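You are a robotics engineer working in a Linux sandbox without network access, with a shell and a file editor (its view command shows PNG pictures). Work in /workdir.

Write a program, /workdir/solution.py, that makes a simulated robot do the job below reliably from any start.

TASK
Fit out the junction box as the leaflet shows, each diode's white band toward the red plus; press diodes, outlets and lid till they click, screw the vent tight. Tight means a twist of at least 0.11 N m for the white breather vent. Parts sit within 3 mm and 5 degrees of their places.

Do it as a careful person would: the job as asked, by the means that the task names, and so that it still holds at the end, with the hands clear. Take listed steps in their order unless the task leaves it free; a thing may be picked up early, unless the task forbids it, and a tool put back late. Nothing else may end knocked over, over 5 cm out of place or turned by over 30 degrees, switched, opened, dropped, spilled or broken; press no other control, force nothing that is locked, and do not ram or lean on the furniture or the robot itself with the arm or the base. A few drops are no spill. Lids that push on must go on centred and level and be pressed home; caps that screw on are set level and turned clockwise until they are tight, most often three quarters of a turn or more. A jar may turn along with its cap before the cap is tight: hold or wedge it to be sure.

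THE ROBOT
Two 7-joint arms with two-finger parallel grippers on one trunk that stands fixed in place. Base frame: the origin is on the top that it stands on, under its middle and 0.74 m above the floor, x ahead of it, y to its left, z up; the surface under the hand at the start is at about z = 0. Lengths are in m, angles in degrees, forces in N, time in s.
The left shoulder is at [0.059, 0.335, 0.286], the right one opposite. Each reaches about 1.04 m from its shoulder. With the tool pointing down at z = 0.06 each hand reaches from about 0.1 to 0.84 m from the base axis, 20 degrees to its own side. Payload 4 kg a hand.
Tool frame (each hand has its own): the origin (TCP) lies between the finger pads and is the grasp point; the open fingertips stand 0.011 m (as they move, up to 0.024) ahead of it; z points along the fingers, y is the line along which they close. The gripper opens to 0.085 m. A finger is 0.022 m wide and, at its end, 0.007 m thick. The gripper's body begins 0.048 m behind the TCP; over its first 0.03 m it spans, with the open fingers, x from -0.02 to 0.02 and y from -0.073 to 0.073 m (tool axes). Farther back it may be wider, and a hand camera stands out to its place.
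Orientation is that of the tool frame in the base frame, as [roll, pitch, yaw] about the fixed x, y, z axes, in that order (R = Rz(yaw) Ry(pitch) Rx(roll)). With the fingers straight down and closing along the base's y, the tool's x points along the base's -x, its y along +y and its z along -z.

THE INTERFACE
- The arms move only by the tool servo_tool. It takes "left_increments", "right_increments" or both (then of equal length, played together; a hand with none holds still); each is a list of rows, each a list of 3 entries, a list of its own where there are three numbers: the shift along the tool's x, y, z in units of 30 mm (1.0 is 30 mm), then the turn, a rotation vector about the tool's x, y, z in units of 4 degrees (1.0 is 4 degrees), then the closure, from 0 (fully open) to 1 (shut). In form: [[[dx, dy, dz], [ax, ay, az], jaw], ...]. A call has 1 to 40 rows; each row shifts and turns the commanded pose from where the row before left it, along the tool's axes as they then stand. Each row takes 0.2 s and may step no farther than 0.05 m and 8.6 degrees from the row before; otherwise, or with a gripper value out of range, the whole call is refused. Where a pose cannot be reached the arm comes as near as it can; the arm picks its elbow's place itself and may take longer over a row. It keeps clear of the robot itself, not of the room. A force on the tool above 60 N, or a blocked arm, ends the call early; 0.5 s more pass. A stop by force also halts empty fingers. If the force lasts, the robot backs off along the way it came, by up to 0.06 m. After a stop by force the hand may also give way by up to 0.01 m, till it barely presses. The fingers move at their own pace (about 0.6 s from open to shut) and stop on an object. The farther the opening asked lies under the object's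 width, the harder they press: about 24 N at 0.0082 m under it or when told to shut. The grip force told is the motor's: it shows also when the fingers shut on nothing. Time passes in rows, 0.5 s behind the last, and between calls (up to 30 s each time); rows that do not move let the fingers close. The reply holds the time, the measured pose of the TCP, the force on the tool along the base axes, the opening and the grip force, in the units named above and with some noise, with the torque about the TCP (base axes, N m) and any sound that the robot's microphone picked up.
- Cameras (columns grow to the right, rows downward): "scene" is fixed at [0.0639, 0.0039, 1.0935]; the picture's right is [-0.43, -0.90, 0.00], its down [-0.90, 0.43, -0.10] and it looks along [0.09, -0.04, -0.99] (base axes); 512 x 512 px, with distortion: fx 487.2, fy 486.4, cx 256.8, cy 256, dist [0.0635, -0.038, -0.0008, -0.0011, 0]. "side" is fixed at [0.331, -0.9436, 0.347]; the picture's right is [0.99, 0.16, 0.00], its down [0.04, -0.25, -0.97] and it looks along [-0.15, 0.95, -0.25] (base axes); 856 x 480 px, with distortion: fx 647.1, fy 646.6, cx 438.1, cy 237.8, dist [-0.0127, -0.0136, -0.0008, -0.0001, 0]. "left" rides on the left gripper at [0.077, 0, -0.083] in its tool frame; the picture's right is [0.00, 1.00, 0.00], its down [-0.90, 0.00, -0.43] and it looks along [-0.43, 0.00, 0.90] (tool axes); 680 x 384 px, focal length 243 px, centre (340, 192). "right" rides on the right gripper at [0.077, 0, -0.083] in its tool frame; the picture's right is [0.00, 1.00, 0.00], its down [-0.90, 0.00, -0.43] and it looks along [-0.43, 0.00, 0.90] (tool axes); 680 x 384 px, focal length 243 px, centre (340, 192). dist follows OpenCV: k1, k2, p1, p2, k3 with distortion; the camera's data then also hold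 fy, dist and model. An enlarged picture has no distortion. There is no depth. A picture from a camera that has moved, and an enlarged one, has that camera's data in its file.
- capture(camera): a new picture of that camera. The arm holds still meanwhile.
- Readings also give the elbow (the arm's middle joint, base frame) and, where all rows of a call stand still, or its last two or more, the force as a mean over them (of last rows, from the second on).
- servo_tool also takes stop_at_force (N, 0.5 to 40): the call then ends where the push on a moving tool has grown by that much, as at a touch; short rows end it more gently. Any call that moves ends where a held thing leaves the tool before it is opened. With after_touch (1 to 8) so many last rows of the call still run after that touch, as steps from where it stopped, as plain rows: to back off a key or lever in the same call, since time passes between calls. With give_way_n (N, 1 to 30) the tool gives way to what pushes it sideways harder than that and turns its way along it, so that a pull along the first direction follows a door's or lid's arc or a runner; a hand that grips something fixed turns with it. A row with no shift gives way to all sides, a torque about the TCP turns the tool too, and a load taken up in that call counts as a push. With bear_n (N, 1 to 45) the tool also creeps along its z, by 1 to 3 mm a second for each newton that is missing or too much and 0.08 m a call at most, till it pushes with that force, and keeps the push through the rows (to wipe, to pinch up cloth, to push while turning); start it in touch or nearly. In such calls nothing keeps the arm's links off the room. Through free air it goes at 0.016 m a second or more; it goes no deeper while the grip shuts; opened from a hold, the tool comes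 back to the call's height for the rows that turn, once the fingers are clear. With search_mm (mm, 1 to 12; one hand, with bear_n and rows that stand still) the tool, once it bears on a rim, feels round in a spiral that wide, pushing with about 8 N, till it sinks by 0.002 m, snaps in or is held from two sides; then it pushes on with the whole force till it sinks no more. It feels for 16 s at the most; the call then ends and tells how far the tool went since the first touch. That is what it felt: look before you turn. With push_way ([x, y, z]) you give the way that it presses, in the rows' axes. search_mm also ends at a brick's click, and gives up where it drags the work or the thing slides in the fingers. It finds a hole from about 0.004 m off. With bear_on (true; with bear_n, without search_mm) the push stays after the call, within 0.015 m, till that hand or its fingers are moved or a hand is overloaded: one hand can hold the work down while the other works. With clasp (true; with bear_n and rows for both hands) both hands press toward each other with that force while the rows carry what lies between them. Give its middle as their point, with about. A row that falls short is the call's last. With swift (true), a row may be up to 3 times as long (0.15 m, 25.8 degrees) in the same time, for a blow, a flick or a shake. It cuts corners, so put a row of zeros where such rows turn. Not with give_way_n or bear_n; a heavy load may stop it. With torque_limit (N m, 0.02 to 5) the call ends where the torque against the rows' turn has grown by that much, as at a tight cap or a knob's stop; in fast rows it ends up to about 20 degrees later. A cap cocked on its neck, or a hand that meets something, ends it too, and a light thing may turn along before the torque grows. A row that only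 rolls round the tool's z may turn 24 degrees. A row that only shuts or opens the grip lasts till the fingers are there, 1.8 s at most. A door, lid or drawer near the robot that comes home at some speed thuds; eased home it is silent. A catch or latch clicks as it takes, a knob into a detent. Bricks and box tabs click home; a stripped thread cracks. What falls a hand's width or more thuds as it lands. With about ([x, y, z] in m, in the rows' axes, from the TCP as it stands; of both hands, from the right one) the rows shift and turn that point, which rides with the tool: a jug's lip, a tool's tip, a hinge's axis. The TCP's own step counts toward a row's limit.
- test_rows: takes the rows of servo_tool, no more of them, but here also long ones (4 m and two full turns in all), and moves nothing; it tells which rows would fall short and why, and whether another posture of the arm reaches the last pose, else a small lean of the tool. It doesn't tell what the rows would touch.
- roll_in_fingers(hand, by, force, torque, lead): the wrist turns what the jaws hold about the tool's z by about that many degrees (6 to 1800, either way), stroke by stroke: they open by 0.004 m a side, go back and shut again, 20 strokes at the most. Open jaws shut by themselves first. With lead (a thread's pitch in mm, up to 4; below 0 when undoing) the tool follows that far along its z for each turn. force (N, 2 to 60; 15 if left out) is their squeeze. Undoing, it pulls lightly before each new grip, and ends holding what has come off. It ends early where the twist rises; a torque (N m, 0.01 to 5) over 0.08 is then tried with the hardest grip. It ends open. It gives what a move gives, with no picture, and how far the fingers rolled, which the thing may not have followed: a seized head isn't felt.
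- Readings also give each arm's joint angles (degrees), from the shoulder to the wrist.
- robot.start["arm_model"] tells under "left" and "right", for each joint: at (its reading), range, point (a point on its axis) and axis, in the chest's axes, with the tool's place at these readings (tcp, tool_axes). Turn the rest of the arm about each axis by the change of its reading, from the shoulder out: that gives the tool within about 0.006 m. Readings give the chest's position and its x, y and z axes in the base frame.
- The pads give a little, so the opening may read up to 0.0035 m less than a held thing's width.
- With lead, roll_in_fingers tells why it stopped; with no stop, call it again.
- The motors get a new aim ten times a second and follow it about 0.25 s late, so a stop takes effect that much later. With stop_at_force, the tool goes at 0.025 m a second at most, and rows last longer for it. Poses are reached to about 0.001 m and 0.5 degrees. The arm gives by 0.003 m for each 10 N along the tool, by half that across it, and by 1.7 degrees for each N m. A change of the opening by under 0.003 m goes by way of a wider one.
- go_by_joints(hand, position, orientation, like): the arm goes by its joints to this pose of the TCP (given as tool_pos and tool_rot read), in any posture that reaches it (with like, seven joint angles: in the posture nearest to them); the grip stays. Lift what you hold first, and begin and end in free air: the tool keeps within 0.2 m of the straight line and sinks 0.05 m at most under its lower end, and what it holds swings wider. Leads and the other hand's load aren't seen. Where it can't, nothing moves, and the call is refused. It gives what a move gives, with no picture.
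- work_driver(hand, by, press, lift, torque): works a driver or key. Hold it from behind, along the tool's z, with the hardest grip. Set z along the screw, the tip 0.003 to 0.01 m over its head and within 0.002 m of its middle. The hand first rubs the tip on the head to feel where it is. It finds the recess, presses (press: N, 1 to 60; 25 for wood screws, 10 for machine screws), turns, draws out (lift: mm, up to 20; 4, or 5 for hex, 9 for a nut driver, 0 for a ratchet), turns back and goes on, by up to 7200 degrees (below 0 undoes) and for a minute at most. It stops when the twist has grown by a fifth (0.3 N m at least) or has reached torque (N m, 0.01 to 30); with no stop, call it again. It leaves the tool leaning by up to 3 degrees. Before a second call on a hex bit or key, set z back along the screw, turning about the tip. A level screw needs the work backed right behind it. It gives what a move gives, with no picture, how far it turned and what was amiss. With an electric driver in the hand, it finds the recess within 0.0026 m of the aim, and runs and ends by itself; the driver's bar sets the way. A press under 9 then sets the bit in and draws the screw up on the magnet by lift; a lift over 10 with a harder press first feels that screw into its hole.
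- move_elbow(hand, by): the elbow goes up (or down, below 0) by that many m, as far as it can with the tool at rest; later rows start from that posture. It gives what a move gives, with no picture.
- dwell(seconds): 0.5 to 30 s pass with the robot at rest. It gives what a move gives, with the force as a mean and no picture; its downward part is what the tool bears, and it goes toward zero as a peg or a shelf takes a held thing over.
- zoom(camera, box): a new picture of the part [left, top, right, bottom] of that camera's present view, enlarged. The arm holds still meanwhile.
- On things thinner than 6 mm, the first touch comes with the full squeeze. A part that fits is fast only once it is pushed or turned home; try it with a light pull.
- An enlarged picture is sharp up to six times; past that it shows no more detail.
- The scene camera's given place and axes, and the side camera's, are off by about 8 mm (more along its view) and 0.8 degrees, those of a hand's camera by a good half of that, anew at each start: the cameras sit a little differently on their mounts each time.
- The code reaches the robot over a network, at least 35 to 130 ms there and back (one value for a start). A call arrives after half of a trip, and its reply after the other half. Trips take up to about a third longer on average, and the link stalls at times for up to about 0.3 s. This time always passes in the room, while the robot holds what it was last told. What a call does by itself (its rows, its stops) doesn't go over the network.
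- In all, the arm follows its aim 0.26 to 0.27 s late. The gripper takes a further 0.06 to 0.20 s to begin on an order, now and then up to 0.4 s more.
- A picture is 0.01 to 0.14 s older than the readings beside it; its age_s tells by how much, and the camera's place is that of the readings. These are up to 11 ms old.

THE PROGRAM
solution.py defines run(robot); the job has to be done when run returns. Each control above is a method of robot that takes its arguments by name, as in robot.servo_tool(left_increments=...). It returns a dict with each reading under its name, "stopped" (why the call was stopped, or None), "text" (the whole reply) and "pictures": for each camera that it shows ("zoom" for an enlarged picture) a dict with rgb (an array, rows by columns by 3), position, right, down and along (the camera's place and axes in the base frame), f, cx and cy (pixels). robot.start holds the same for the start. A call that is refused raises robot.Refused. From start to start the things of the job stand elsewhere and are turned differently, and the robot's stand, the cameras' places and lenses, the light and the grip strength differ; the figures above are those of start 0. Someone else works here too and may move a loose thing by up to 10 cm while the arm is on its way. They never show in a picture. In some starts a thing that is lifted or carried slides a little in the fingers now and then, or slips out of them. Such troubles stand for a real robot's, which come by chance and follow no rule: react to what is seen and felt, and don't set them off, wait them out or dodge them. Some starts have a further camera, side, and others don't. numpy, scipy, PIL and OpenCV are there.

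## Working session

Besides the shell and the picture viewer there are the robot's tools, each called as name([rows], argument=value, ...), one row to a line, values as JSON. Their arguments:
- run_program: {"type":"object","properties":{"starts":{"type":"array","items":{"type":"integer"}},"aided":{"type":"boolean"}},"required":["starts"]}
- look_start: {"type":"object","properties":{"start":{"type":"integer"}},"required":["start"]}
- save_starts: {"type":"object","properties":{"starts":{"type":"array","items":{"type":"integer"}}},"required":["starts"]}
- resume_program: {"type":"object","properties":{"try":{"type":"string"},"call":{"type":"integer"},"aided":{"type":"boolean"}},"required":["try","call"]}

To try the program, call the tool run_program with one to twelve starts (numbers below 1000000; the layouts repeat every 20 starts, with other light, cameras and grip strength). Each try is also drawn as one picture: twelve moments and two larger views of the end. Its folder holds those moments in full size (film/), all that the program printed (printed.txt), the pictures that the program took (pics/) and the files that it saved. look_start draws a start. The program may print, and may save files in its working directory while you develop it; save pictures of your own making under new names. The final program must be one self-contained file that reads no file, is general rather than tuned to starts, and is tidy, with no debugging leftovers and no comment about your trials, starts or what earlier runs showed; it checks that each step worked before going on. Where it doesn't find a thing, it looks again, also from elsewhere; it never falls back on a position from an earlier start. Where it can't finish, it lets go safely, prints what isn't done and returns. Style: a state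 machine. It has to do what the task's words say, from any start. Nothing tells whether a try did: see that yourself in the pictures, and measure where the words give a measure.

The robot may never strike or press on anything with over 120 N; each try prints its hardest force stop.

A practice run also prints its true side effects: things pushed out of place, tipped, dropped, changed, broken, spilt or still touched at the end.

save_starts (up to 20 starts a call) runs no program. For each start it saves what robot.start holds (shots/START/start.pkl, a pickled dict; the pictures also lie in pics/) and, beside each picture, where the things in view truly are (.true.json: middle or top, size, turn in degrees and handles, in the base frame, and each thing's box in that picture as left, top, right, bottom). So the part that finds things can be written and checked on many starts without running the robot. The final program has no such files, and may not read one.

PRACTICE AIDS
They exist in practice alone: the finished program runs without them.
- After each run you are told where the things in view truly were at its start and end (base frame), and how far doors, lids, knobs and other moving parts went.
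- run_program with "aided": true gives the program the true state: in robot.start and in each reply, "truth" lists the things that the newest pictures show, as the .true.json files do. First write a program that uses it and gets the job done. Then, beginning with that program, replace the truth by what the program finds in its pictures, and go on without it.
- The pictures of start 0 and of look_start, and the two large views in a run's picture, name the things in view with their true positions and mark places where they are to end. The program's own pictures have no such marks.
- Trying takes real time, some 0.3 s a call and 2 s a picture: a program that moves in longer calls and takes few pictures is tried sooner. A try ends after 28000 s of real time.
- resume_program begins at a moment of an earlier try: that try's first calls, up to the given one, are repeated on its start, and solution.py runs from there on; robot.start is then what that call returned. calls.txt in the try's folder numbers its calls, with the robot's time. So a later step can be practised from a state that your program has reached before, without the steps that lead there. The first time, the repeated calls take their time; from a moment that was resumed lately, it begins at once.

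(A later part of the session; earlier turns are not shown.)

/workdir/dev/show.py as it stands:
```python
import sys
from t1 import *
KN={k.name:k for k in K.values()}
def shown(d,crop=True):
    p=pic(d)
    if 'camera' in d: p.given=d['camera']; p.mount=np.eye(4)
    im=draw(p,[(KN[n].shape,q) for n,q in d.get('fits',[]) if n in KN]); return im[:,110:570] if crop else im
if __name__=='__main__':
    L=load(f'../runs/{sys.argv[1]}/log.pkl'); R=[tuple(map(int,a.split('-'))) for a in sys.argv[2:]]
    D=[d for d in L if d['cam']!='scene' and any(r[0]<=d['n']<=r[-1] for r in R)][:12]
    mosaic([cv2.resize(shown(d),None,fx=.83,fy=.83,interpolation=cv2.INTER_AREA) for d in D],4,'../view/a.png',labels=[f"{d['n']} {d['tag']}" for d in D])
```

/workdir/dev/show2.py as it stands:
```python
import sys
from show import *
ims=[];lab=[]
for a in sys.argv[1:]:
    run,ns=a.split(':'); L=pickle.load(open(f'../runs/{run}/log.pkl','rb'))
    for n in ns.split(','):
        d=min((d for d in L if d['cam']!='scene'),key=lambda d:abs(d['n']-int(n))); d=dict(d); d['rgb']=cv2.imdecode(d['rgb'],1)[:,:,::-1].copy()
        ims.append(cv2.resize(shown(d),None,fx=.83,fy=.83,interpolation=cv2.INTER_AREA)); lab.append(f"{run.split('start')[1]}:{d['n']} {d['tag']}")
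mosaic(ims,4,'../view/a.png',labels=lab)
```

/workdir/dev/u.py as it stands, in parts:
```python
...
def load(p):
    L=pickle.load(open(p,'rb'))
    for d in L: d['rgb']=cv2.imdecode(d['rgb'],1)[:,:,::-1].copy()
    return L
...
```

View /workdir/view/a.png

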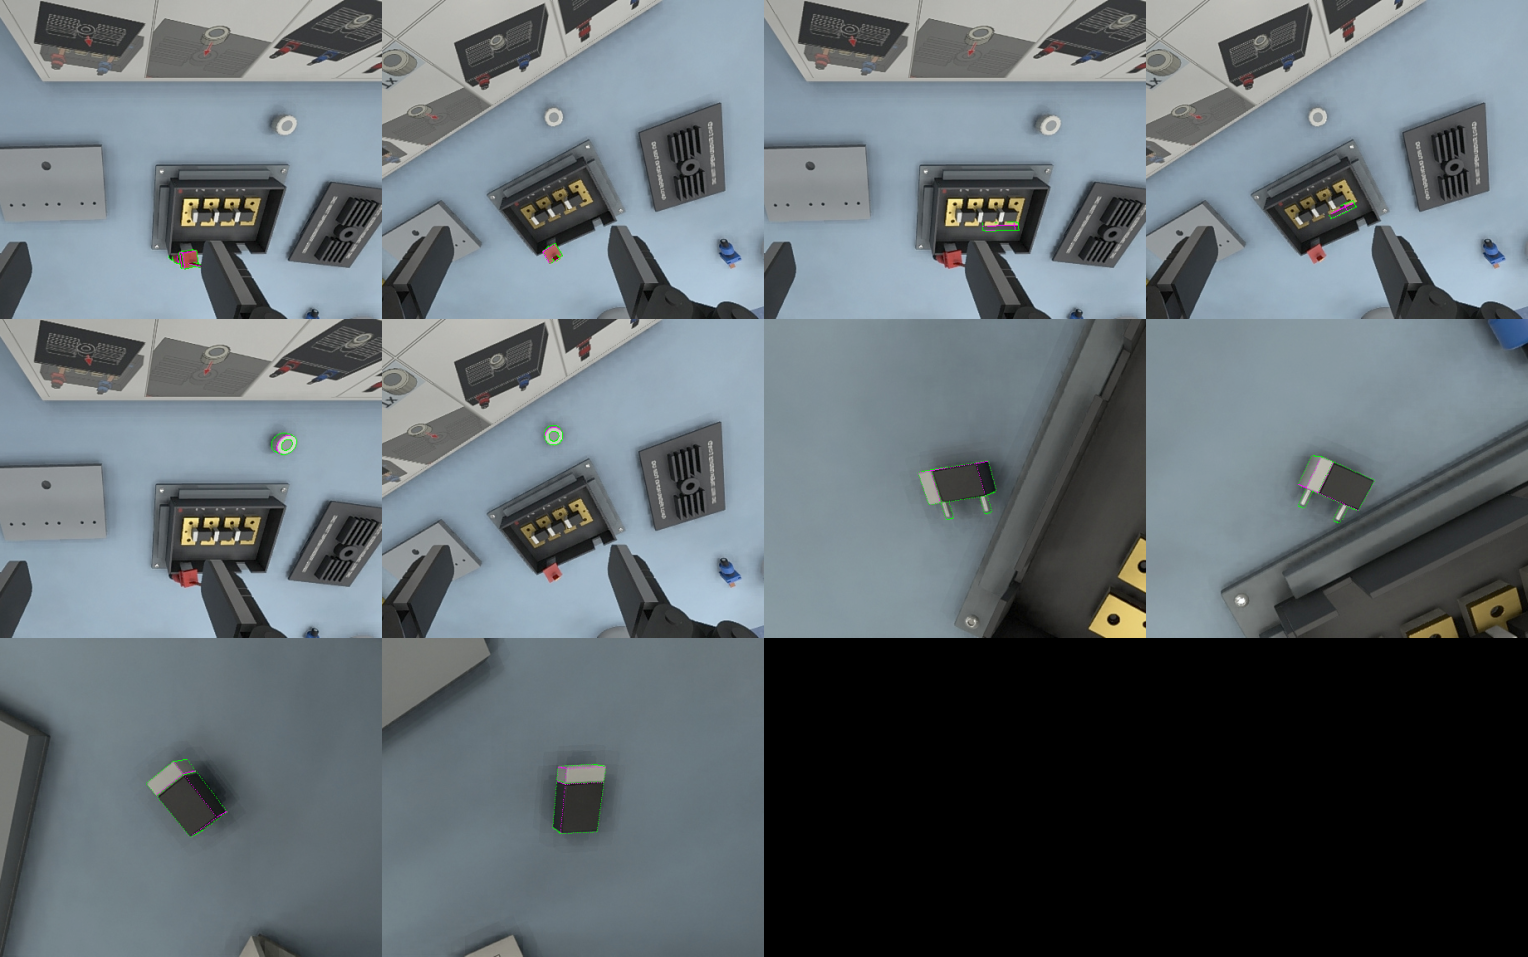

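run_program(starts=[1,3,4,6,11,13], aided=true)

```text
start 1: the program ran to its end; ended at 1405 s after 713 calls; force stops 0; side effects: none; picture: runs/019_start1/film.png
truly, at the start (base frame, m): brass terminal block middle [0.383, 0.277, 0.005], turned -33.0 degrees; brass terminal block middle [0.185, 0.014, 0.005], turned -70.0 degrees; brass terminal block middle [0.174, 0.244, 0.005], turned -41.0 degrees; brass terminal block middle [0.436, 0.041, 0.005], turned 92.0 degrees; bypass diode middle [0.232, 0.115, 0.01], turned 67.0 degrees; bypass diode middle [0.449, 0.126, 0.01], turned -67.0 degrees; bypass diode middle [0.189, 0.175, 0.01], turned 118.0 degrees; red cable outlet middle [0.215, -0.353, 0.01], turned -149.0 degrees; blue cable outlet middle [0.049, -0.143, 0.01], turned -157.0 degrees; finned lid middle [0.387, -0.333, 0.011], turned 74.0 degrees; white breather vent middle [0.351, -0.171, 0.01], turned -54.0 degrees; roller leaflet middle [0.586, 0.53, 0.133], turned -90.0 degrees; scrap tray middle [0.378, 0.38, 0.015], turned -90.0 degrees; junction box housing middle [0.328, -0.03, 0.021], turned -90.0 degrees; junction box leaflet middle [0.587, -0.03, 0.133], turned -90.0 degrees; diode board middle [0.358, 0.16, 0.006], turned -90.0 degrees
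truly, at the end (base frame, m): brass terminal block middle [0.334, -0.043, 0.015], turned -90.0 degrees; brass terminal block middle [0.334, -0.017, 0.015], turned -90.0 degrees; brass terminal block middle [0.334, 0.009, 0.015], turned -89.0 degrees; brass terminal block middle [0.359, -0.065, 0.03], turned 94.0 degrees; bypass diode middle [0.232, 0.115, 0.01], turned 67.0 degrees; bypass diode middle [0.449, 0.126, 0.01], turned -67.0 degrees; bypass diode middle [0.189, 0.175, 0.01], turned 118.0 degrees; red cable outlet middle [0.215, -0.353, 0.01], turned -149.0 degrees; blue cable outlet middle [0.049, -0.143, 0.01], turned -157.0 degrees; finned lid middle [0.387, -0.333, 0.011], turned 74.0 degrees; white breather vent middle [0.351, -0.171, 0.01], turned -54.0 degrees; untidy teal t-shirt middle [0.266, -0.74, 0.008], its own corners (two of the hem, then the upper outer ends) [[0.075, -0.647, 0.002], [0.183, -0.56, 0.002], [0.081, -0.749, 0.008], [0.068, -0.673, 0.001]], the middle of its top edge [0.403, -0.553, 0.011], 33% lying open; roller parts board middle [0.318, 0.67, 0.01], turned -90.0 degrees; new wheel middle [0.378, 0.67, 0.021], turned -90.0 degrees; worn wheel middle [0.238, 0.39, 0.013], turned -90.0 degrees; scrap tray middle [0.378, 0.38, 0.015], turned -90.0 degrees
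pick: the terminal block is not where it should be
carry: dropped on purpose
carry: stopped in row 10 (left hand): the held thing left the tool; the commanded pose is now the measured one
pick: the terminal block is not where it should be
pick: no grip reaches the terminal block
pick: no grip reaches the terminal block
pick: the terminal block is not where it should be
find: the arm finds no way to a pose
pick: the terminal block is not where it should be
pick: the terminal block is not where it should be
pick: the terminal block is not where it should be
pick: the terminal block is not where it should be
pick: the terminal block is not where it should be
pick: the terminal block is not where it should be
pick: the terminal block is not where it should be
pick: the terminal block is not where it should be
pick: the terminal block is not where it should be
pick: the terminal block is not where it should be
pick: the fingers meet something beside the terminal block
pick: the fingers meet something beside the terminal block
pick: no grip reaches the terminal block
pick: no grip reaches the terminal block
pick: no grip reaches the terminal block
Not done: terminal block, diode, diode, diode, red outlet, blue outlet, lid, vent
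real 1887 s

start 3: the program ran to its end; ended at 1279 s after 632 calls; force stops 0; side effects: none; picture: runs/019_start3/film.png
truly, at the start (base frame, m): brass terminal block middle [0.244, 0.177, 0.005], turned 73.0 degrees; brass terminal block middle [0.241, 0.113, 0.005], turned -174.0 degrees; brass terminal block middle [0.489, -0.058, 0.005], turned 57.0 degrees; brass terminal block middle [0.129, -0.03, 0.005], turned -117.0 degrees; bypass diode middle [0.291, 0.075, 0.01], turned -93.0 degrees; bypass diode middle [0.346, -0.181, 0.01], turned 17.0 degrees; bypass diode middle [0.481, -0.124, 0.01], turned -74.0 degrees; red cable outlet middle [0.25, -0.092, 0.01], turned 26.0 degrees; blue cable outlet middle [0.22, -0.237, 0.01], turned 174.0 degrees; finned lid middle [0.418, -0.304, 0.011], turned -86.0 degrees; white breather vent middle [0.269, 0.013, 0.01], turned -50.0 degrees; junction box leaflet middle [0.637, -0.08, 0.133], turned -90.0 degrees; diode board middle [0.408, 0.11, 0.006], turned -90.0 degrees; junction box housing middle [0.378, -0.08, 0.021], turned -90.0 degrees; scrap tray middle [0.428, 0.33, 0.015], turned -90.0 degrees; worn wheel middle [0.288, 0.34, 0.013], turned -90.0 degrees
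truly, at the end (base frame, m): brass terminal block middle [0.383, -0.041, 0.015], turned 90.0 degrees; brass terminal block middle [0.343, -0.097, 0.019], turned 6.0 degrees; brass terminal block middle [0.383, -0.066, 0.015], turned 90.0 degrees; brass terminal block middle [0.383, -0.092, 0.015], turned -90.0 degrees; bypass diode middle [0.291, 0.075, 0.01], turned -93.0 degrees; bypass diode middle [0.346, -0.181, 0.01], turned 17.0 degrees; bypass diode middle [0.481, -0.124, 0.01], turned -74.0 degrees; red cable outlet middle [0.25, -0.092, 0.01], turned 26.0 degrees; blue cable outlet middle [0.22, -0.237, 0.01], turned 174.0 degrees; finned lid middle [0.418, -0.304, 0.011], turned -86.0 degrees; white breather vent middle [0.269, 0.013, 0.01], turned -50.0 degrees; roller parts board middle [0.368, 0.62, 0.01], turned -90.0 degrees; untidy teal t-shirt middle [0.316, -0.79, 0.008], its own corners (two of the hem, then the upper outer ends) [[0.125, -0.697, 0.002], [0.232, -0.61, 0.002], [0.13, -0.799, 0.008], [0.117, -0.723, 0.001]], the middle of its top edge [0.453, -0.603, 0.011], 33% lying open; new wheel middle [0.428, 0.62, 0.021], turned -90.0 degrees; worn wheel middle [0.288, 0.34, 0.013], turned -90.0 degrees
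carry: dropped on purpose
carry: dropped on purpose
pick: the terminal block is not where it should be
pick: the terminal block is not where it should be
pick: no grip reaches the terminal block
pick: the terminal block is not where it should be
pick: no grip reaches the terminal block
pick: the terminal block is not where it should be
pick: no grip reaches the terminal block
pick: the terminal block is not where it should be
pick: the terminal block is not where it should be
pick: no grip reaches the terminal block
pick: the terminal block is not where it should be
pick: the terminal block is not where it should be
pick: the terminal block is not where it should be
pick: no grip reaches the terminal block
pick: the terminal block is not where it should be
pick: the terminal block is not where it should be
pick: no grip reaches the terminal block
pick: the terminal block is not where it should be
pick: no grip reaches the terminal block
pick: the terminal block is not where it should be
Not done: terminal block, diode, diode, diode, red outlet, blue outlet, lid, vent
real 1722 s

start 4: the program ran to its end; ended at 944 s after 583 calls; force stops 0; side effects: none; picture: runs/019_start4/film.png
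truly, at the start (base frame, m): brass terminal block middle [0.134, 0.093, 0.005], turned -19.0 degrees; brass terminal block middle [0.254, 0.087, 0.005], turned -44.0 degrees; brass terminal block middle [0.105, 0.02, 0.005], turned 102.0 degrees; brass terminal block middle [0.233, -0.077, 0.005], turned 85.0 degrees; bypass diode middle [0.484, 0.01, 0.01], turned -129.0 degrees; bypass diode middle [0.211, -0.007, 0.01], turned 63.0 degrees; bypass diode middle [0.274, 0.264, 0.01], turned -105.0 degrees; red cable outlet middle [0.273, -0.244, 0.01], turned -15.0 degrees; blue cable outlet middle [0.151, -0.186, 0.01], turned 45.0 degrees; finned lid middle [0.427, -0.349, 0.011], turned 89.0 degrees; white breather vent middle [0.202, 0.257, 0.01], turned 19.0 degrees; junction box housing middle [0.378, -0.08, 0.021], turned -90.0 degrees; roller leaflet middle [0.637, 0.48, 0.133], turned -90.0 degrees; junction box leaflet middle [0.616, -0.057, 0.133], turned -89.0 degrees; diode board middle [0.408, 0.11, 0.006], turned -90.0 degrees; scrap tray middle [0.428, 0.33, 0.015], turned -90.0 degrees
truly, at the end (base frame, m): brass terminal block middle [0.38, -0.055, 0.019], turned 92.0 degrees; brass terminal block middle [0.384, -0.041, 0.015], turned -89.0 degrees; brass terminal block middle [0.159, -0.089, 0.015], turned 90.0 degrees; brass terminal block middle [0.16, -0.092, 0.005], turned -90.0 degrees; bypass diode middle [0.484, 0.01, 0.01], turned -129.0 degrees; bypass diode middle [0.211, -0.007, 0.01], turned 63.0 degrees; bypass diode middle [0.274, 0.264, 0.01], turned -105.0 degrees; red cable outlet middle [0.273, -0.244, 0.01], turned -15.0 degrees; blue cable outlet middle [0.151, -0.186, 0.01], turned 45.0 degrees; finned lid middle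 [0.427, -0.349, 0.011], turned 89.0 degrees; white breather vent middle [0.202, 0.257, 0.01], turned 19.0 degrees; roller parts board middle [0.368, 0.62, 0.01], turned -90.0 degrees; untidy teal t-shirt middle [0.316, -0.79, 0.008], its own corners (two of the hem, then the upper outer ends) [[0.125, -0.697, 0.002], [0.233, -0.61, 0.002], [0.131, -0.799, 0.008], [0.118, -0.723, 0.001]], the middle of its top edge [0.453, -0.603, 0.011], 33% lying open; new wheel middle [0.428, 0.62, 0.021], turned -90.0 degrees; worn wheel middle [0.288, 0.34, 0.013], turned -90.0 degrees
carry: dropped on purpose
insert: the terminal block does not go in
pick: the terminal block is not where it should be
Not done: terminal block, terminal block, terminal block, diode, diode, diode, red outlet, blue outlet, lid, vent
real 1389 s

start 6: the program ran to its end; ended at 1522 s after 800 calls; force stops 0; side effects: none; picture: runs/019_start6/film.png
truly, at the start (base frame, m): brass terminal block middle [0.19, 0.206, 0.005], turned 32.0 degrees; brass terminal block middle [0.269, -0.043, 0.005], turned 66.0 degrees; brass terminal block middle [0.303, 0.23, 0.005], turned 88.0 degrees; brass terminal block middle [0.311, 0.341, 0.005], turned 30.0 degrees; bypass diode middle [0.235, 0.304, 0.01], turned 15.0 degrees; bypass diode middle [0.477, 0.068, 0.01], turned -67.0 degrees; bypass diode middle [0.174, 0.125, 0.01], turned -152.0 degrees; red cable outlet middle [0.502, -0.048, 0.01], turned 176.0 degrees; blue cable outlet middle [0.206, -0.244, 0.01], turned -28.0 degrees; finned lid middle [0.345, -0.242, 0.011], turned 37.0 degrees; white breather vent middle [0.306, -0.128, 0.01], turned -136.0 degrees; junction box housing middle [0.378, 0.02, 0.021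], turned -90.0 degrees; scrap tray middle [0.428, 0.43, 0.015], turned -90.0 degrees; diode board middle [0.408, 0.21, 0.006], turned -90.0 degrees; worn wheel middle [0.288, 0.44, 0.013], turned -90.0 degrees; junction box leaflet middle [0.637, 0.02, 0.133], turned -90.0 degrees
truly, at the end (base frame, m): brass terminal block middle [0.384, 0.033, 0.015], turned -91.0 degrees; brass terminal block middle [0.383, 0.058, 0.015], turned 90.0 degrees; brass terminal block middle [0.384, 0.006, 0.015], turned 90.0 degrees; brass terminal block middle [0.356, 0.01, 0.022], turned -103.0 degrees; bypass diode middle [0.235, 0.304, 0.01], turned 15.0 degrees; bypass diode middle [0.466, 0.071, 0.007], turned -74.0 degrees; bypass diode middle [0.174, 0.125, 0.01], turned -152.0 degrees; red cable outlet middle [0.456, -0.009, 0.01], turned 171.0 degrees; blue cable outlet middle [0.206, -0.244, 0.01], turned -28.0 degrees; finned lid middle [0.34, -0.239, 0.011], turned 40.0 degrees; white breather vent middle [0.306, -0.128, 0.01], turned -136.0 degrees; untidy teal t-shirt middle [0.316, -0.69, 0.008], its own corners (two of the hem, then the upper outer ends) [[0.125, -0.597, 0.002], [0.232, -0.51, 0.002], [0.13, -0.699, 0.008], [0.117, -0.623, 0.001]], the middle of its top edge [0.453, -0.503, 0.011], 33% lying open; roller parts board middle [0.368, 0.72, 0.01], turned -90.0 degrees; worn wheel middle [0.288, 0.44, 0.013], turned -90.0 degrees; new wheel middle [0.428, 0.72, 0.021], turned -90.0 degrees; scrap tray middle [0.428, 0.43, 0.015], turned -90.0 degrees
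carry: dropped on purpose
carry: dropped on purpose
carry: dropped on purpose
pick: no grip reaches the terminal block
pick: no grip reaches the terminal block
pick: no grip reaches the terminal block
pick: no grip reaches the terminal block
pick: no grip reaches the terminal block
pick: no grip reaches the terminal block
pick: no grip reaches the terminal block
pick: no grip reaches the terminal block
pick: no grip reaches the terminal block
pick: no grip reaches the terminal block
pick: no grip reaches the terminal block
pick: the terminal block is not where it should be
pick: the terminal block is not where it should be
pick: the fingers do not close on the terminal block as they should
pick: the terminal block is not where it should be
pick: the terminal block is not where it should be
pick: the terminal block is not where it should be
pick: the terminal block is not where it should be
pick: the terminal block is not where it should be
Not done: terminal block, diode, diode, diode, red outlet, blue outlet, lid, vent
real 2115 s

start 11: the program ran to its end; ended at 968 s after 505 calls; force stops 0; side effects: none; picture: runs/019_start11/film.png
truly, at the start (base frame, m): brass terminal block middle [0.269, 0.325, 0.005], turned 151.0 degrees; brass terminal block middle [0.256, 0.126, 0.005], turned 149.0 degrees; brass terminal block middle [0.358, -0.113, 0.005], turned 14.0 degrees; brass terminal block middle [0.187, 0.233, 0.005], turned 13.0 degrees; bypass diode middle [0.268, 0.068, 0.01], turned 68.0 degrees; bypass diode middle [0.442, -0.122, 0.01], turned -93.0 degrees; bypass diode middle [0.488, 0.185, 0.01], turned 142.0 degrees; red cable outlet middle [0.231, -0.029, 0.01], turned 75.0 degrees; blue cable outlet middle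 [0.097, -0.221, 0.01], turned 160.0 degrees; finned lid middle [0.464, -0.274, 0.011], turned 61.0 degrees; white breather vent middle [0.225, 0.379, 0.01], turned -50.0 degrees; junction box housing middle [0.378, 0.02, 0.021], turned -90.0 degrees; scrap tray middle [0.428, 0.43, 0.015], turned -90.0 degrees; diode board middle [0.408, 0.21, 0.006], turned -90.0 degrees; junction box leaflet middle [0.624, 0.038, 0.133], turned -92.0 degrees; worn wheel middle [0.288, 0.44, 0.013], turned -90.0 degrees
truly, at the end (base frame, m): brass terminal block middle [0.385, 0.058, 0.015], turned 90.0 degrees; brass terminal block middle [0.385, 0.032, 0.015], turned 90.0 degrees; brass terminal block middle [0.366, 0.066, 0.025], turned -95.0 degrees; brass terminal block middle [0.402, -0.006, 0.019], turned -76.0 degrees; bypass diode middle [0.268, 0.068, 0.01], turned 68.0 degrees; bypass diode middle [0.442, -0.122, 0.01], turned -93.0 degrees; bypass diode middle [0.488, 0.185, 0.01], turned 142.0 degrees; red cable outlet middle [0.231, -0.029, 0.01], turned 75.0 degrees; blue cable outlet middle [0.097, -0.221, 0.01], turned 160.0 degrees; finned lid middle [0.464, -0.274, 0.011], turned 61.0 degrees; white breather vent middle [0.225, 0.379, 0.01], turned -50.0 degrees; untidy teal t-shirt middle [0.316, -0.69, 0.008], its own corners (two of the hem, then the upper outer ends) [[0.125, -0.597, 0.002], [0.233, -0.51, 0.002], [0.131, -0.699, 0.008], [0.118, -0.623, 0.001]], the middle of its top edge [0.453, -0.503, 0.011], 33% lying open; roller parts board middle [0.368, 0.72, 0.01], turned -90.0 degrees; worn wheel middle [0.288, 0.44, 0.013], turned -90.0 degrees; new wheel middle [0.428, 0.72, 0.021], turned -90.0 degrees; scrap tray middle [0.428, 0.43, 0.015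], turned -90.0 degrees
carry: dropped on purpose
pick: the terminal block is not where it should be
pick: the terminal block is not where it should be
pick: the terminal block is not where it should be
carry: dropped on purpose
pick: the terminal block is not where it should be
pick: the terminal block is not where it should be
pick: the terminal block is not where it should be
pick: the terminal block is not where it should be
pick: the terminal block is not where it should be
pick: the terminal block is not where it should be
pick: the terminal block is not where it should be
pick: no grip reaches the terminal block
pick: no grip reaches the terminal block
pick: the terminal block is not where it should be
pick: the terminal block is not where it should be
pick: the terminal block is not where it should be
pick: the terminal block is not where it should be
pick: the terminal block is not where it should be
pick: the fingers meet something beside the terminal block
pick: no grip reaches the terminal block
pick: the terminal block is not where it should be
pick: the terminal block is not where it should be
pick: no grip reaches the terminal block
Not done: terminal block, terminal block, diode, diode, diode, red outlet, blue outlet, lid, vent
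real 1382 s

start 13: the program ran to its end; ended at 855 s after 466 calls; force stops 0; side effects: none; picture: runs/019_start13/film.png
truly, at the start (base frame, m): brass terminal block middle [0.281, 0.169, 0.005], turned -39.0 degrees; brass terminal block middle [0.316, 0.321, 0.005], turned -98.0 degrees; brass terminal block middle [0.484, 0.337, 0.005], turned 94.0 degrees; brass terminal block middle [0.26, 0.075, 0.005], turned 11.0 degrees; bypass diode middle [0.241, -0.053, 0.01], turned 10.0 degrees; bypass diode middle [0.302, 0.267, 0.01], turned -128.0 degrees; bypass diode middle [0.178, 0.3, 0.01], turned -11.0 degrees; red cable outlet middle [0.261, -0.122, 0.01], turned 47.0 degrees; blue cable outlet middle [0.157, -0.256, 0.01], turned -25.0 degrees; finned lid middle [0.416, -0.177, 0.011], turned -101.0 degrees; white breather vent middle [0.532, 0.285, 0.01], turned -12.0 degrees; junction box housing middle [0.378, 0.02, 0.021], turned -90.0 degrees; scrap tray middle [0.428, 0.43, 0.015], turned -90.0 degrees; worn wheel middle [0.288, 0.44, 0.013], turned -90.0 degrees; junction box leaflet middle [0.637, 0.02, 0.133], turned -90.0 degrees; diode board middle [0.408, 0.21, 0.006], turned -90.0 degrees
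truly, at the end (base frame, m): brass terminal block middle [0.385, 0.033, 0.015], turned -90.0 degrees; brass terminal block middle [0.385, 0.007, 0.015], turned -90.0 degrees; brass terminal block middle [0.385, 0.059, 0.015], turned -90.0 degrees; brass terminal block middle [0.381, 0.076, 0.019], turned 84.0 degrees; bypass diode middle [0.241, -0.053, 0.01], turned 10.0 degrees; bypass diode middle [0.302, 0.267, 0.01], turned -128.0 degrees; bypass diode middle [0.178, 0.3, 0.01], turned -11.0 degrees; red cable outlet middle [0.261, -0.122, 0.01], turned 47.0 degrees; blue cable outlet middle [0.157, -0.256, 0.01], turned -25.0 degrees; finned lid middle [0.416, -0.177, 0.011], turned -101.0 degrees; white breather vent middle [0.532, 0.285, 0.01], turned -12.0 degrees; untidy teal t-shirt middle [0.316, -0.69, 0.008], its own corners (two of the hem, then the upper outer ends) [[0.125, -0.597, 0.002], [0.232, -0.51, 0.002], [0.13, -0.699, 0.008], [0.117, -0.623, 0.001]], the middle of its top edge [0.453, -0.503, 0.011], 33% lying open; roller parts board middle [0.368, 0.72, 0.01], turned -90.0 degrees; worn wheel middle [0.288, 0.44, 0.013], turned -90.0 degrees; new wheel middle [0.428, 0.72, 0.021], turned -90.0 degrees; scrap tray middle [0.428, 0.43, 0.015], turned -90.0 degrees
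carry: dropped on purpose
carry: dropped on purpose
pick: the terminal block is not where it should be
pick: the terminal block is not where it should be
pick: the terminal block is not where it should be
pick: no grip reaches the terminal block
pick: no grip reaches the terminal block
pick: the terminal block is not where it should be
pick: no grip reaches the terminal block
pick: no grip reaches the terminal block
pick: no grip reaches the terminal block
pick: no grip reaches the terminal block
pick: no grip reaches the terminal block
pick: the terminal block is not where it should be
pick: the terminal block is not where it should be
pick: the terminal block is not where it should be
pick: the terminal block is not where it should be
pick: no grip reaches the terminal block
pick: the terminal block is not where it should be
pick: the terminal block is not where it should be
pick: the terminal block is not where it should be
pick: the terminal block is not where it should be
pick: the terminal block is not where it should be
pick: no grip reaches the terminal block
pick: no grip reaches the terminal block
Not done: terminal block, diode, diode, diode, red outlet, blue outlet, lid, vent
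real 1272 s
```

```bash
cd /workdir && for s in 1 3 4 6 11 13; do echo "--- $s"; grep -E "DROPPED|rummage|SETBACK|grip |fit term" runs/019_start$s/trace.txt | awk '/DROPPED/{n++; c=0} n>0 && c<9 {print; c++}' | sed -E 's/terminal block//; s/, / /g; s/\) \(.*//' | cut -c1-120; done | head -130
```

```text
--- 1
   DROPPED at [40.29 -39.5 0.0]
!! SETBACK dropped on purpose
   rummage #91  90 [(0.36 [375.0 43.0 12.0] [-0.6 -0.28 -0.75]
   rummage #97  37 [(0.37 [385.0 33.0 1.0] [0.01 0.34 -0.94]
   rummage #103  37 [(0.07 [307.0 -71.0 9.0] [0.2 0.07 -0.98]
   rummage #109  37 [(0.28 [272.0 33.0 4.0] [-0.15 -0.21 -0.97]
   rummage #115  37 [(0.38 [374.0 -104.0 2.0] [0.05 0.03 -1.0]
   fit  [0.34 -0.21 -0.1 -1.02 -0.29 -0.02] 0.91
   fit  [-0.29 0.05 -0.1 -0.23 -0.16 -0.09] 0.9
--- 3
   DROPPED at [-28.15 -8.74 0.0]
!! SETBACK dropped on purpose
   rummage #68  90 [(0.72 [349.0 -90.0 28.0] [-0.56 -0.33 0.76]
   rummage #74  37 [(0.71 [349.0 -90.0 28.0] [-0.56 -0.32 0.77]
   fit  [-0.22 0.23 -0.09 0.08 -0.01 -0.02] 0.98
   fit  [0.19 0.13 0.12 0.02 0.25 -0.03] 0.98
   fit  [-0.0 0.1 -0.03 -0.06 -0.09 0.02] 0.98
   fit  [0.26 0.28 -0.06 0.18 -0.95 0.07] 0.96
   grip right 18 30 56.25 [0.0 0.0 1.0]
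   DROPPED at [-35.66 -16.07 0.0]
!! SETBACK dropped on purpose
   rummage #184  90 [(0.66 [345.0 -97.0 29.0] [0.61 0.37 0.7]
   rummage #190  37 [(0.13 [382.0 -98.0 11.0] [-0.02 -0.0 -1.0]
   rummage #196  37 [(0.19 [420.0 -154.0 8.0] [0.0 0.03 -1.0]
   rummage #202  37 [(0.31 [435.0 -16.0 1.0] [0.02 -0.06 -1.0]
   fit  [-0.28 0.46 0.01 -0.6 0.08 -0.04] 0.93
   fit  [0.06 0.07 0.05 -0.1 -0.01 0.01] 0.94
   fit  [0.07 -0.25 -0.19 -0.08 -0.06 -0.02] 0.93
--- 4
   DROPPED at [-32.23 28.8 0.0]
!! SETBACK dropped on purpose
   rummage #69  90 [(0.68 [346.0 -53.0 28.0] [-0.75 -0.02 0.66]
   rummage #75  37 [(0.28 [327.0 -55.0 21.0] [-0.92 -0.31 -0.24]
   rummage #81  37 [(0.09 [382.0 -43.0 10.0] [-0.01 -0.31 -0.95]
   rummage #87  37 []
   rummage #93  37 [(0.04 [358.0 -120.0 13.0] [-0.34 0.19 -0.92]
   fit  [-0.22 0.06 -0.0 0.1 -0.05 -0.18] 0.92
   fit  [0.14 -0.34 -0.07 0.13 -0.02 -0.04] 0.95
--- 6
   DROPPED at [-51.29 -25.2 0.0]
!! SETBACK dropped on purpose
   rummage #71  90 [(0.69 [288.0 -7.0 10.0] [-0.03 1.0 0.08]
   rummage #77  37 [(0.64 [269.0 -43.0 6.0] [-0.0 0.06 1.0]
   fit  [0.35 -0.16 -0.11 -0.83 0.08 -0.25] 0.91
   fit  [-0.16 -0.22 -0.13 -0.78 -0.21 0.15] 0.87
   fit  [-0.05 -0.18 -0.11 -0.24 -0.14 -0.08] 0.92
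   fit  [0.02 -0.87 -0.15 -0.37 0.12 0.71] 0.93
   grip left 40 52 10.0 None
   DROPPED at [-20.02 -8.87 0.0]
!! SETBACK dropped on purpose
   rummage #219  90 [(0.67 [353.0 10.0 22.0] [0.29 0.01 0.96]
   rummage #225  37 [(0.79 [353.0 9.0 21.0] [0.29 0.0 0.96]
   fit  [0.3 0.32 -0.09 -0.2 -0.05 0.07] 0.97
   fit  [-0.26 -0.32 0.08 0.02 0.14 -0.03] 0.96
   fit  [0.3 0.32 -0.1 0.08 -0.05 0.06] 0.98
   fit  [0.24 0.08 -0.07 0.02 0.06 -0.25] 0.97
   grip right 18 30 66.0 [0.0 0.0 1.0]
   DROPPED at [-14.89 -9.94 0.0]
!! SETBACK dropped on purpose
   rummage #311  90 [(0.23 [380.0 -11.0 30.0] [-0.1 0.08 -0.99]
   rummage #328  37 [(0.52 [552.0 -143.0 0.0] [0.17 0.28 -0.94]
!! SETBACK no grip reaches the 
   grip right 40 52 12.0 None
   rummage #346  37 [(0.39 [551.0 -171.0 2.0] [0.13 -0.3 -0.95]
   rummage #354  37 [(0.45 [550.0 391.0 2.0] [-0.01 -0.18 -0.98]
!! SETBACK no grip reaches the 
--- 11
   DROPPED at [21.58 -18.04 0.0]
!! SETBACK dropped on purpose
   rummage #70  90 [(0.44 [399.0 -5.0 9.0] [-1.0 0.03 -0.09]
   rummage #76  37 [(0.31 [396.0 -17.0 19.0] [0.04 0.98 -0.21]
   rummage #82  37 [(0.52 [407.0 -53.0 40.0] [0.27 -0.05 -0.96]
   fit  [0.89 0.92 0.21 -1.71 0.05 6.38] 0.17
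!! SETBACK the  is not where it should be
   grip left 40 52 0.0 [-0.0 1.0 -0.0]
   rummage #92  37 [(0.37 [423.0 -54.0 1.0] [0.01 0.08 -1.0]
   DROPPED at [-12.24 46.54 0.0]
!! SETBACK dropped on purpose
   rummage #222  90 [(0.15 [357.0 3.0 16.0] [0.01 -0.42 -0.91]
   rummage #228  37 [(0.55 [406.0 93.0 37.0] [-0.03 -0.07 -1.0]
   fit  [-1.45 -1.85 -0.02 0.92 -0.67 -0.12] 0.57
   fit  [0.76 1.93 -0.04 0.48 0.59 -0.28] 0.61
   fit  [0.68 0.51 -0.0 -0.28 0.13 0.5] 0.41
!! SETBACK the  is not where it should be
   grip left 40 52 25.0 [-0.0 1.0 -0.0]
--- 13
   DROPPED at [-23.08 38.1 0.0]
!! SETBACK dropped on purpose
   rummage #71  90 [(0.59 [353.0 55.0 15.0] [0.03 0.01 1.0]
   rummage #77  37 [(0.64 [352.0 55.0 16.0] [-0.01 -0.01 1.0]
   fit  [-0.03 -0.12 -0.1 0.25 -0.68 -0.05] 0.97
   fit  [0.25 0.28 -0.11 0.25 -0.44 0.0] 0.97
   fit  [-0.04 -0.03 -0.09 0.15 -0.1 -0.04] 0.98
   fit  [-0.16 -0.06 -0.17 0.08 0.13 0.11] 0.95
   grip left 18 24 75.25 [0.0 0.0 1.0]
   DROPPED at [5.52 62.34 0.0]
!! SETBACK dropped on purpose
   rummage #188  90 [(0.79 [383.0 76.0 24.0] [-0.51 0.84 -0.19]
   rummage #194  37 [(0.58 [381.0 78.0 20.0] [-0.0 0.97 -0.26]
   fit  [-0.25 0.29 0.92 -0.33 1.91 -1.04] 0.64
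   fit  [-0.38 0.15 -0.04 -1.01 0.48 0.26] 0.67
   fit  [0.0 0.0 0.0 0.0 -0.0 0.0] 0.0
!! SETBACK the  is not where it should be
   grip left 40 52 25.0 [-0.0 -0.0 1.0]
```

```bash
cd /workdir/dev && python3 show2.py 019_start1:88,91,94,97 019_start3:187,190 019_start4:72,75 019_start11:67,70,79,82 019_start13:191,194 019_start6:308,311
```

```text
(no output)
```

View /workdir/view/a.png

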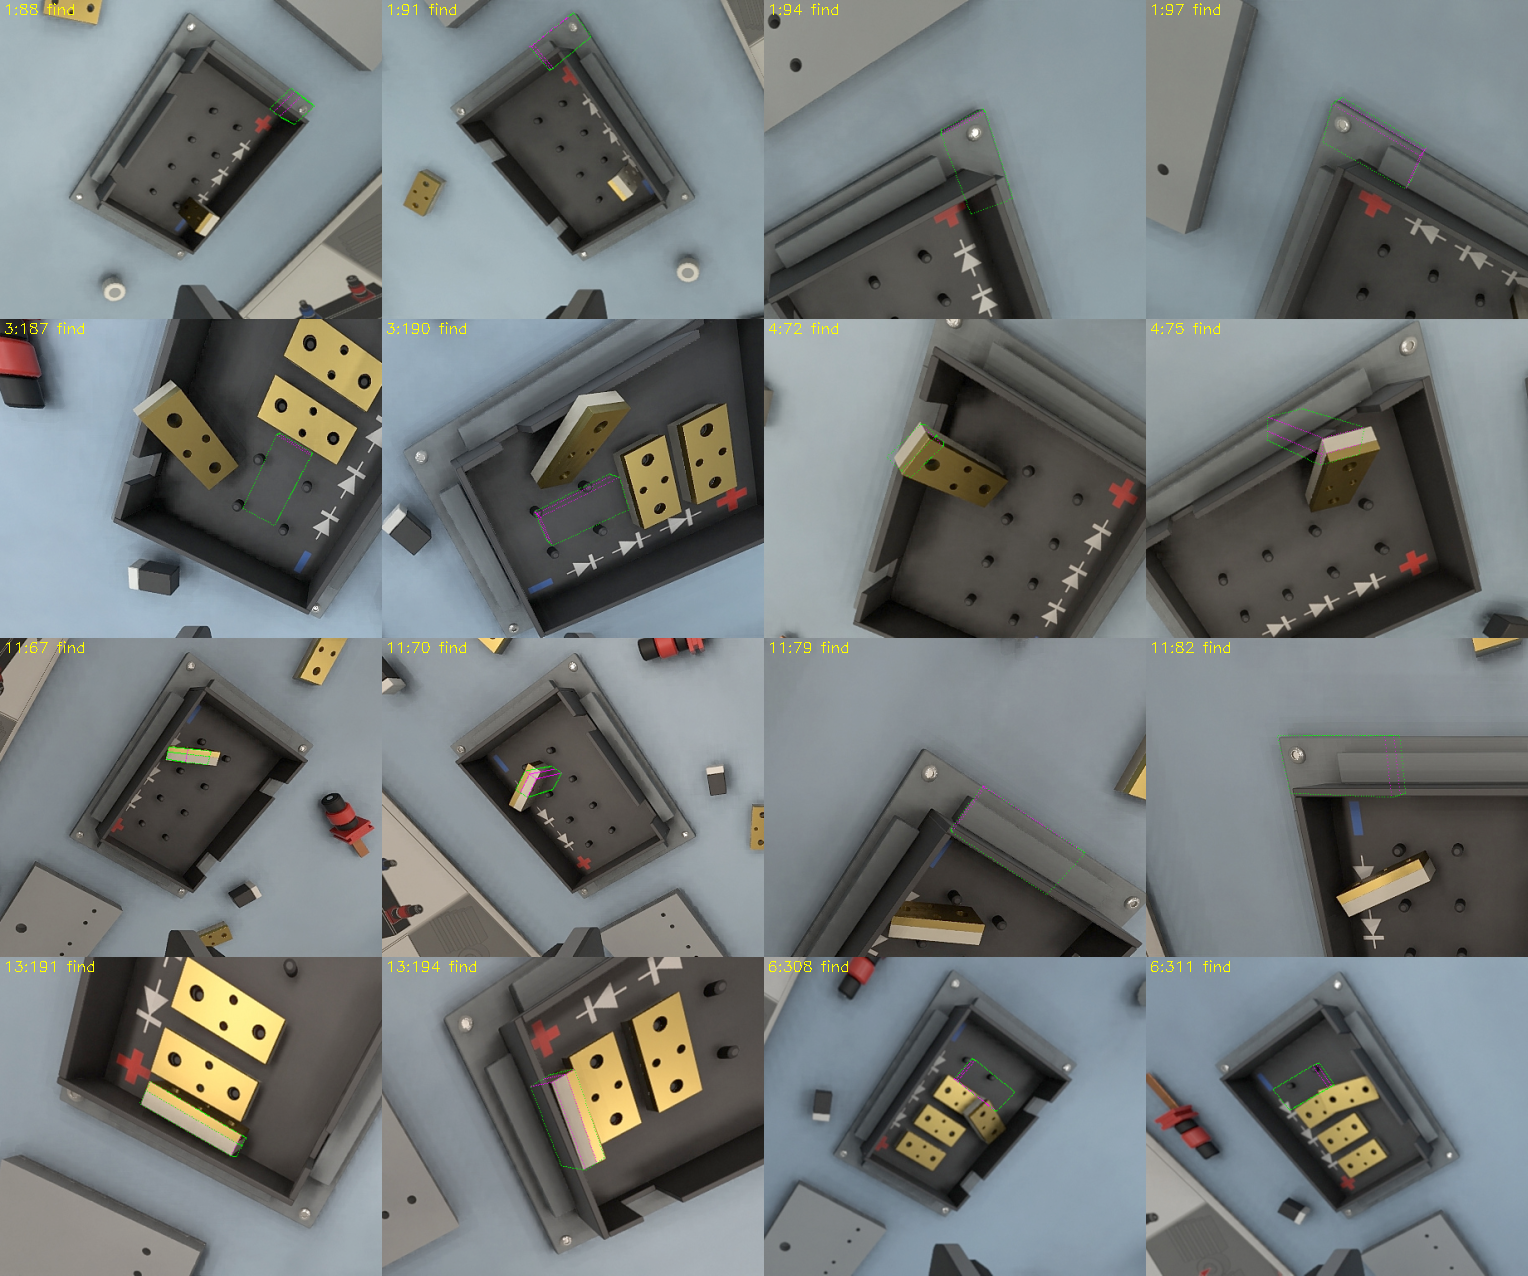

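```bash
cd /workdir/dev && python3 - <<'P'
import pickle
L=pickle.load(open('../runs/019_start1/log.pkl','rb'))
d=[d for d in L if d['n']==91][0]
for t in d['truth']:
    if 'block' in t['name'] and t.get('tilt',0)>5: print(t)
import glob
for f in sorted(glob.glob('../runs/019*/log.pkl')):
    L=pickle.load(open(f,'rb')); print(f,len([d for d in L if 'rum' in d])//2)
P
```

```text
{'name': 'brass terminal block', 'centre': [0.359, -0.065, 0.03], 'size': [0.018, 0.04, 0.01], 'yaw': 94.0, 'tilt': 90, 'foot_top_z': [0.01, 0.05]}
../runs/019_start1/log.pkl 55
../runs/019_start11/log.pkl 34
../runs/019_start13/log.pkl 27
../runs/019_start3/log.pkl 53
../runs/019_start4/log.pkl 25
../runs/019_start6/log.pkl 63
```

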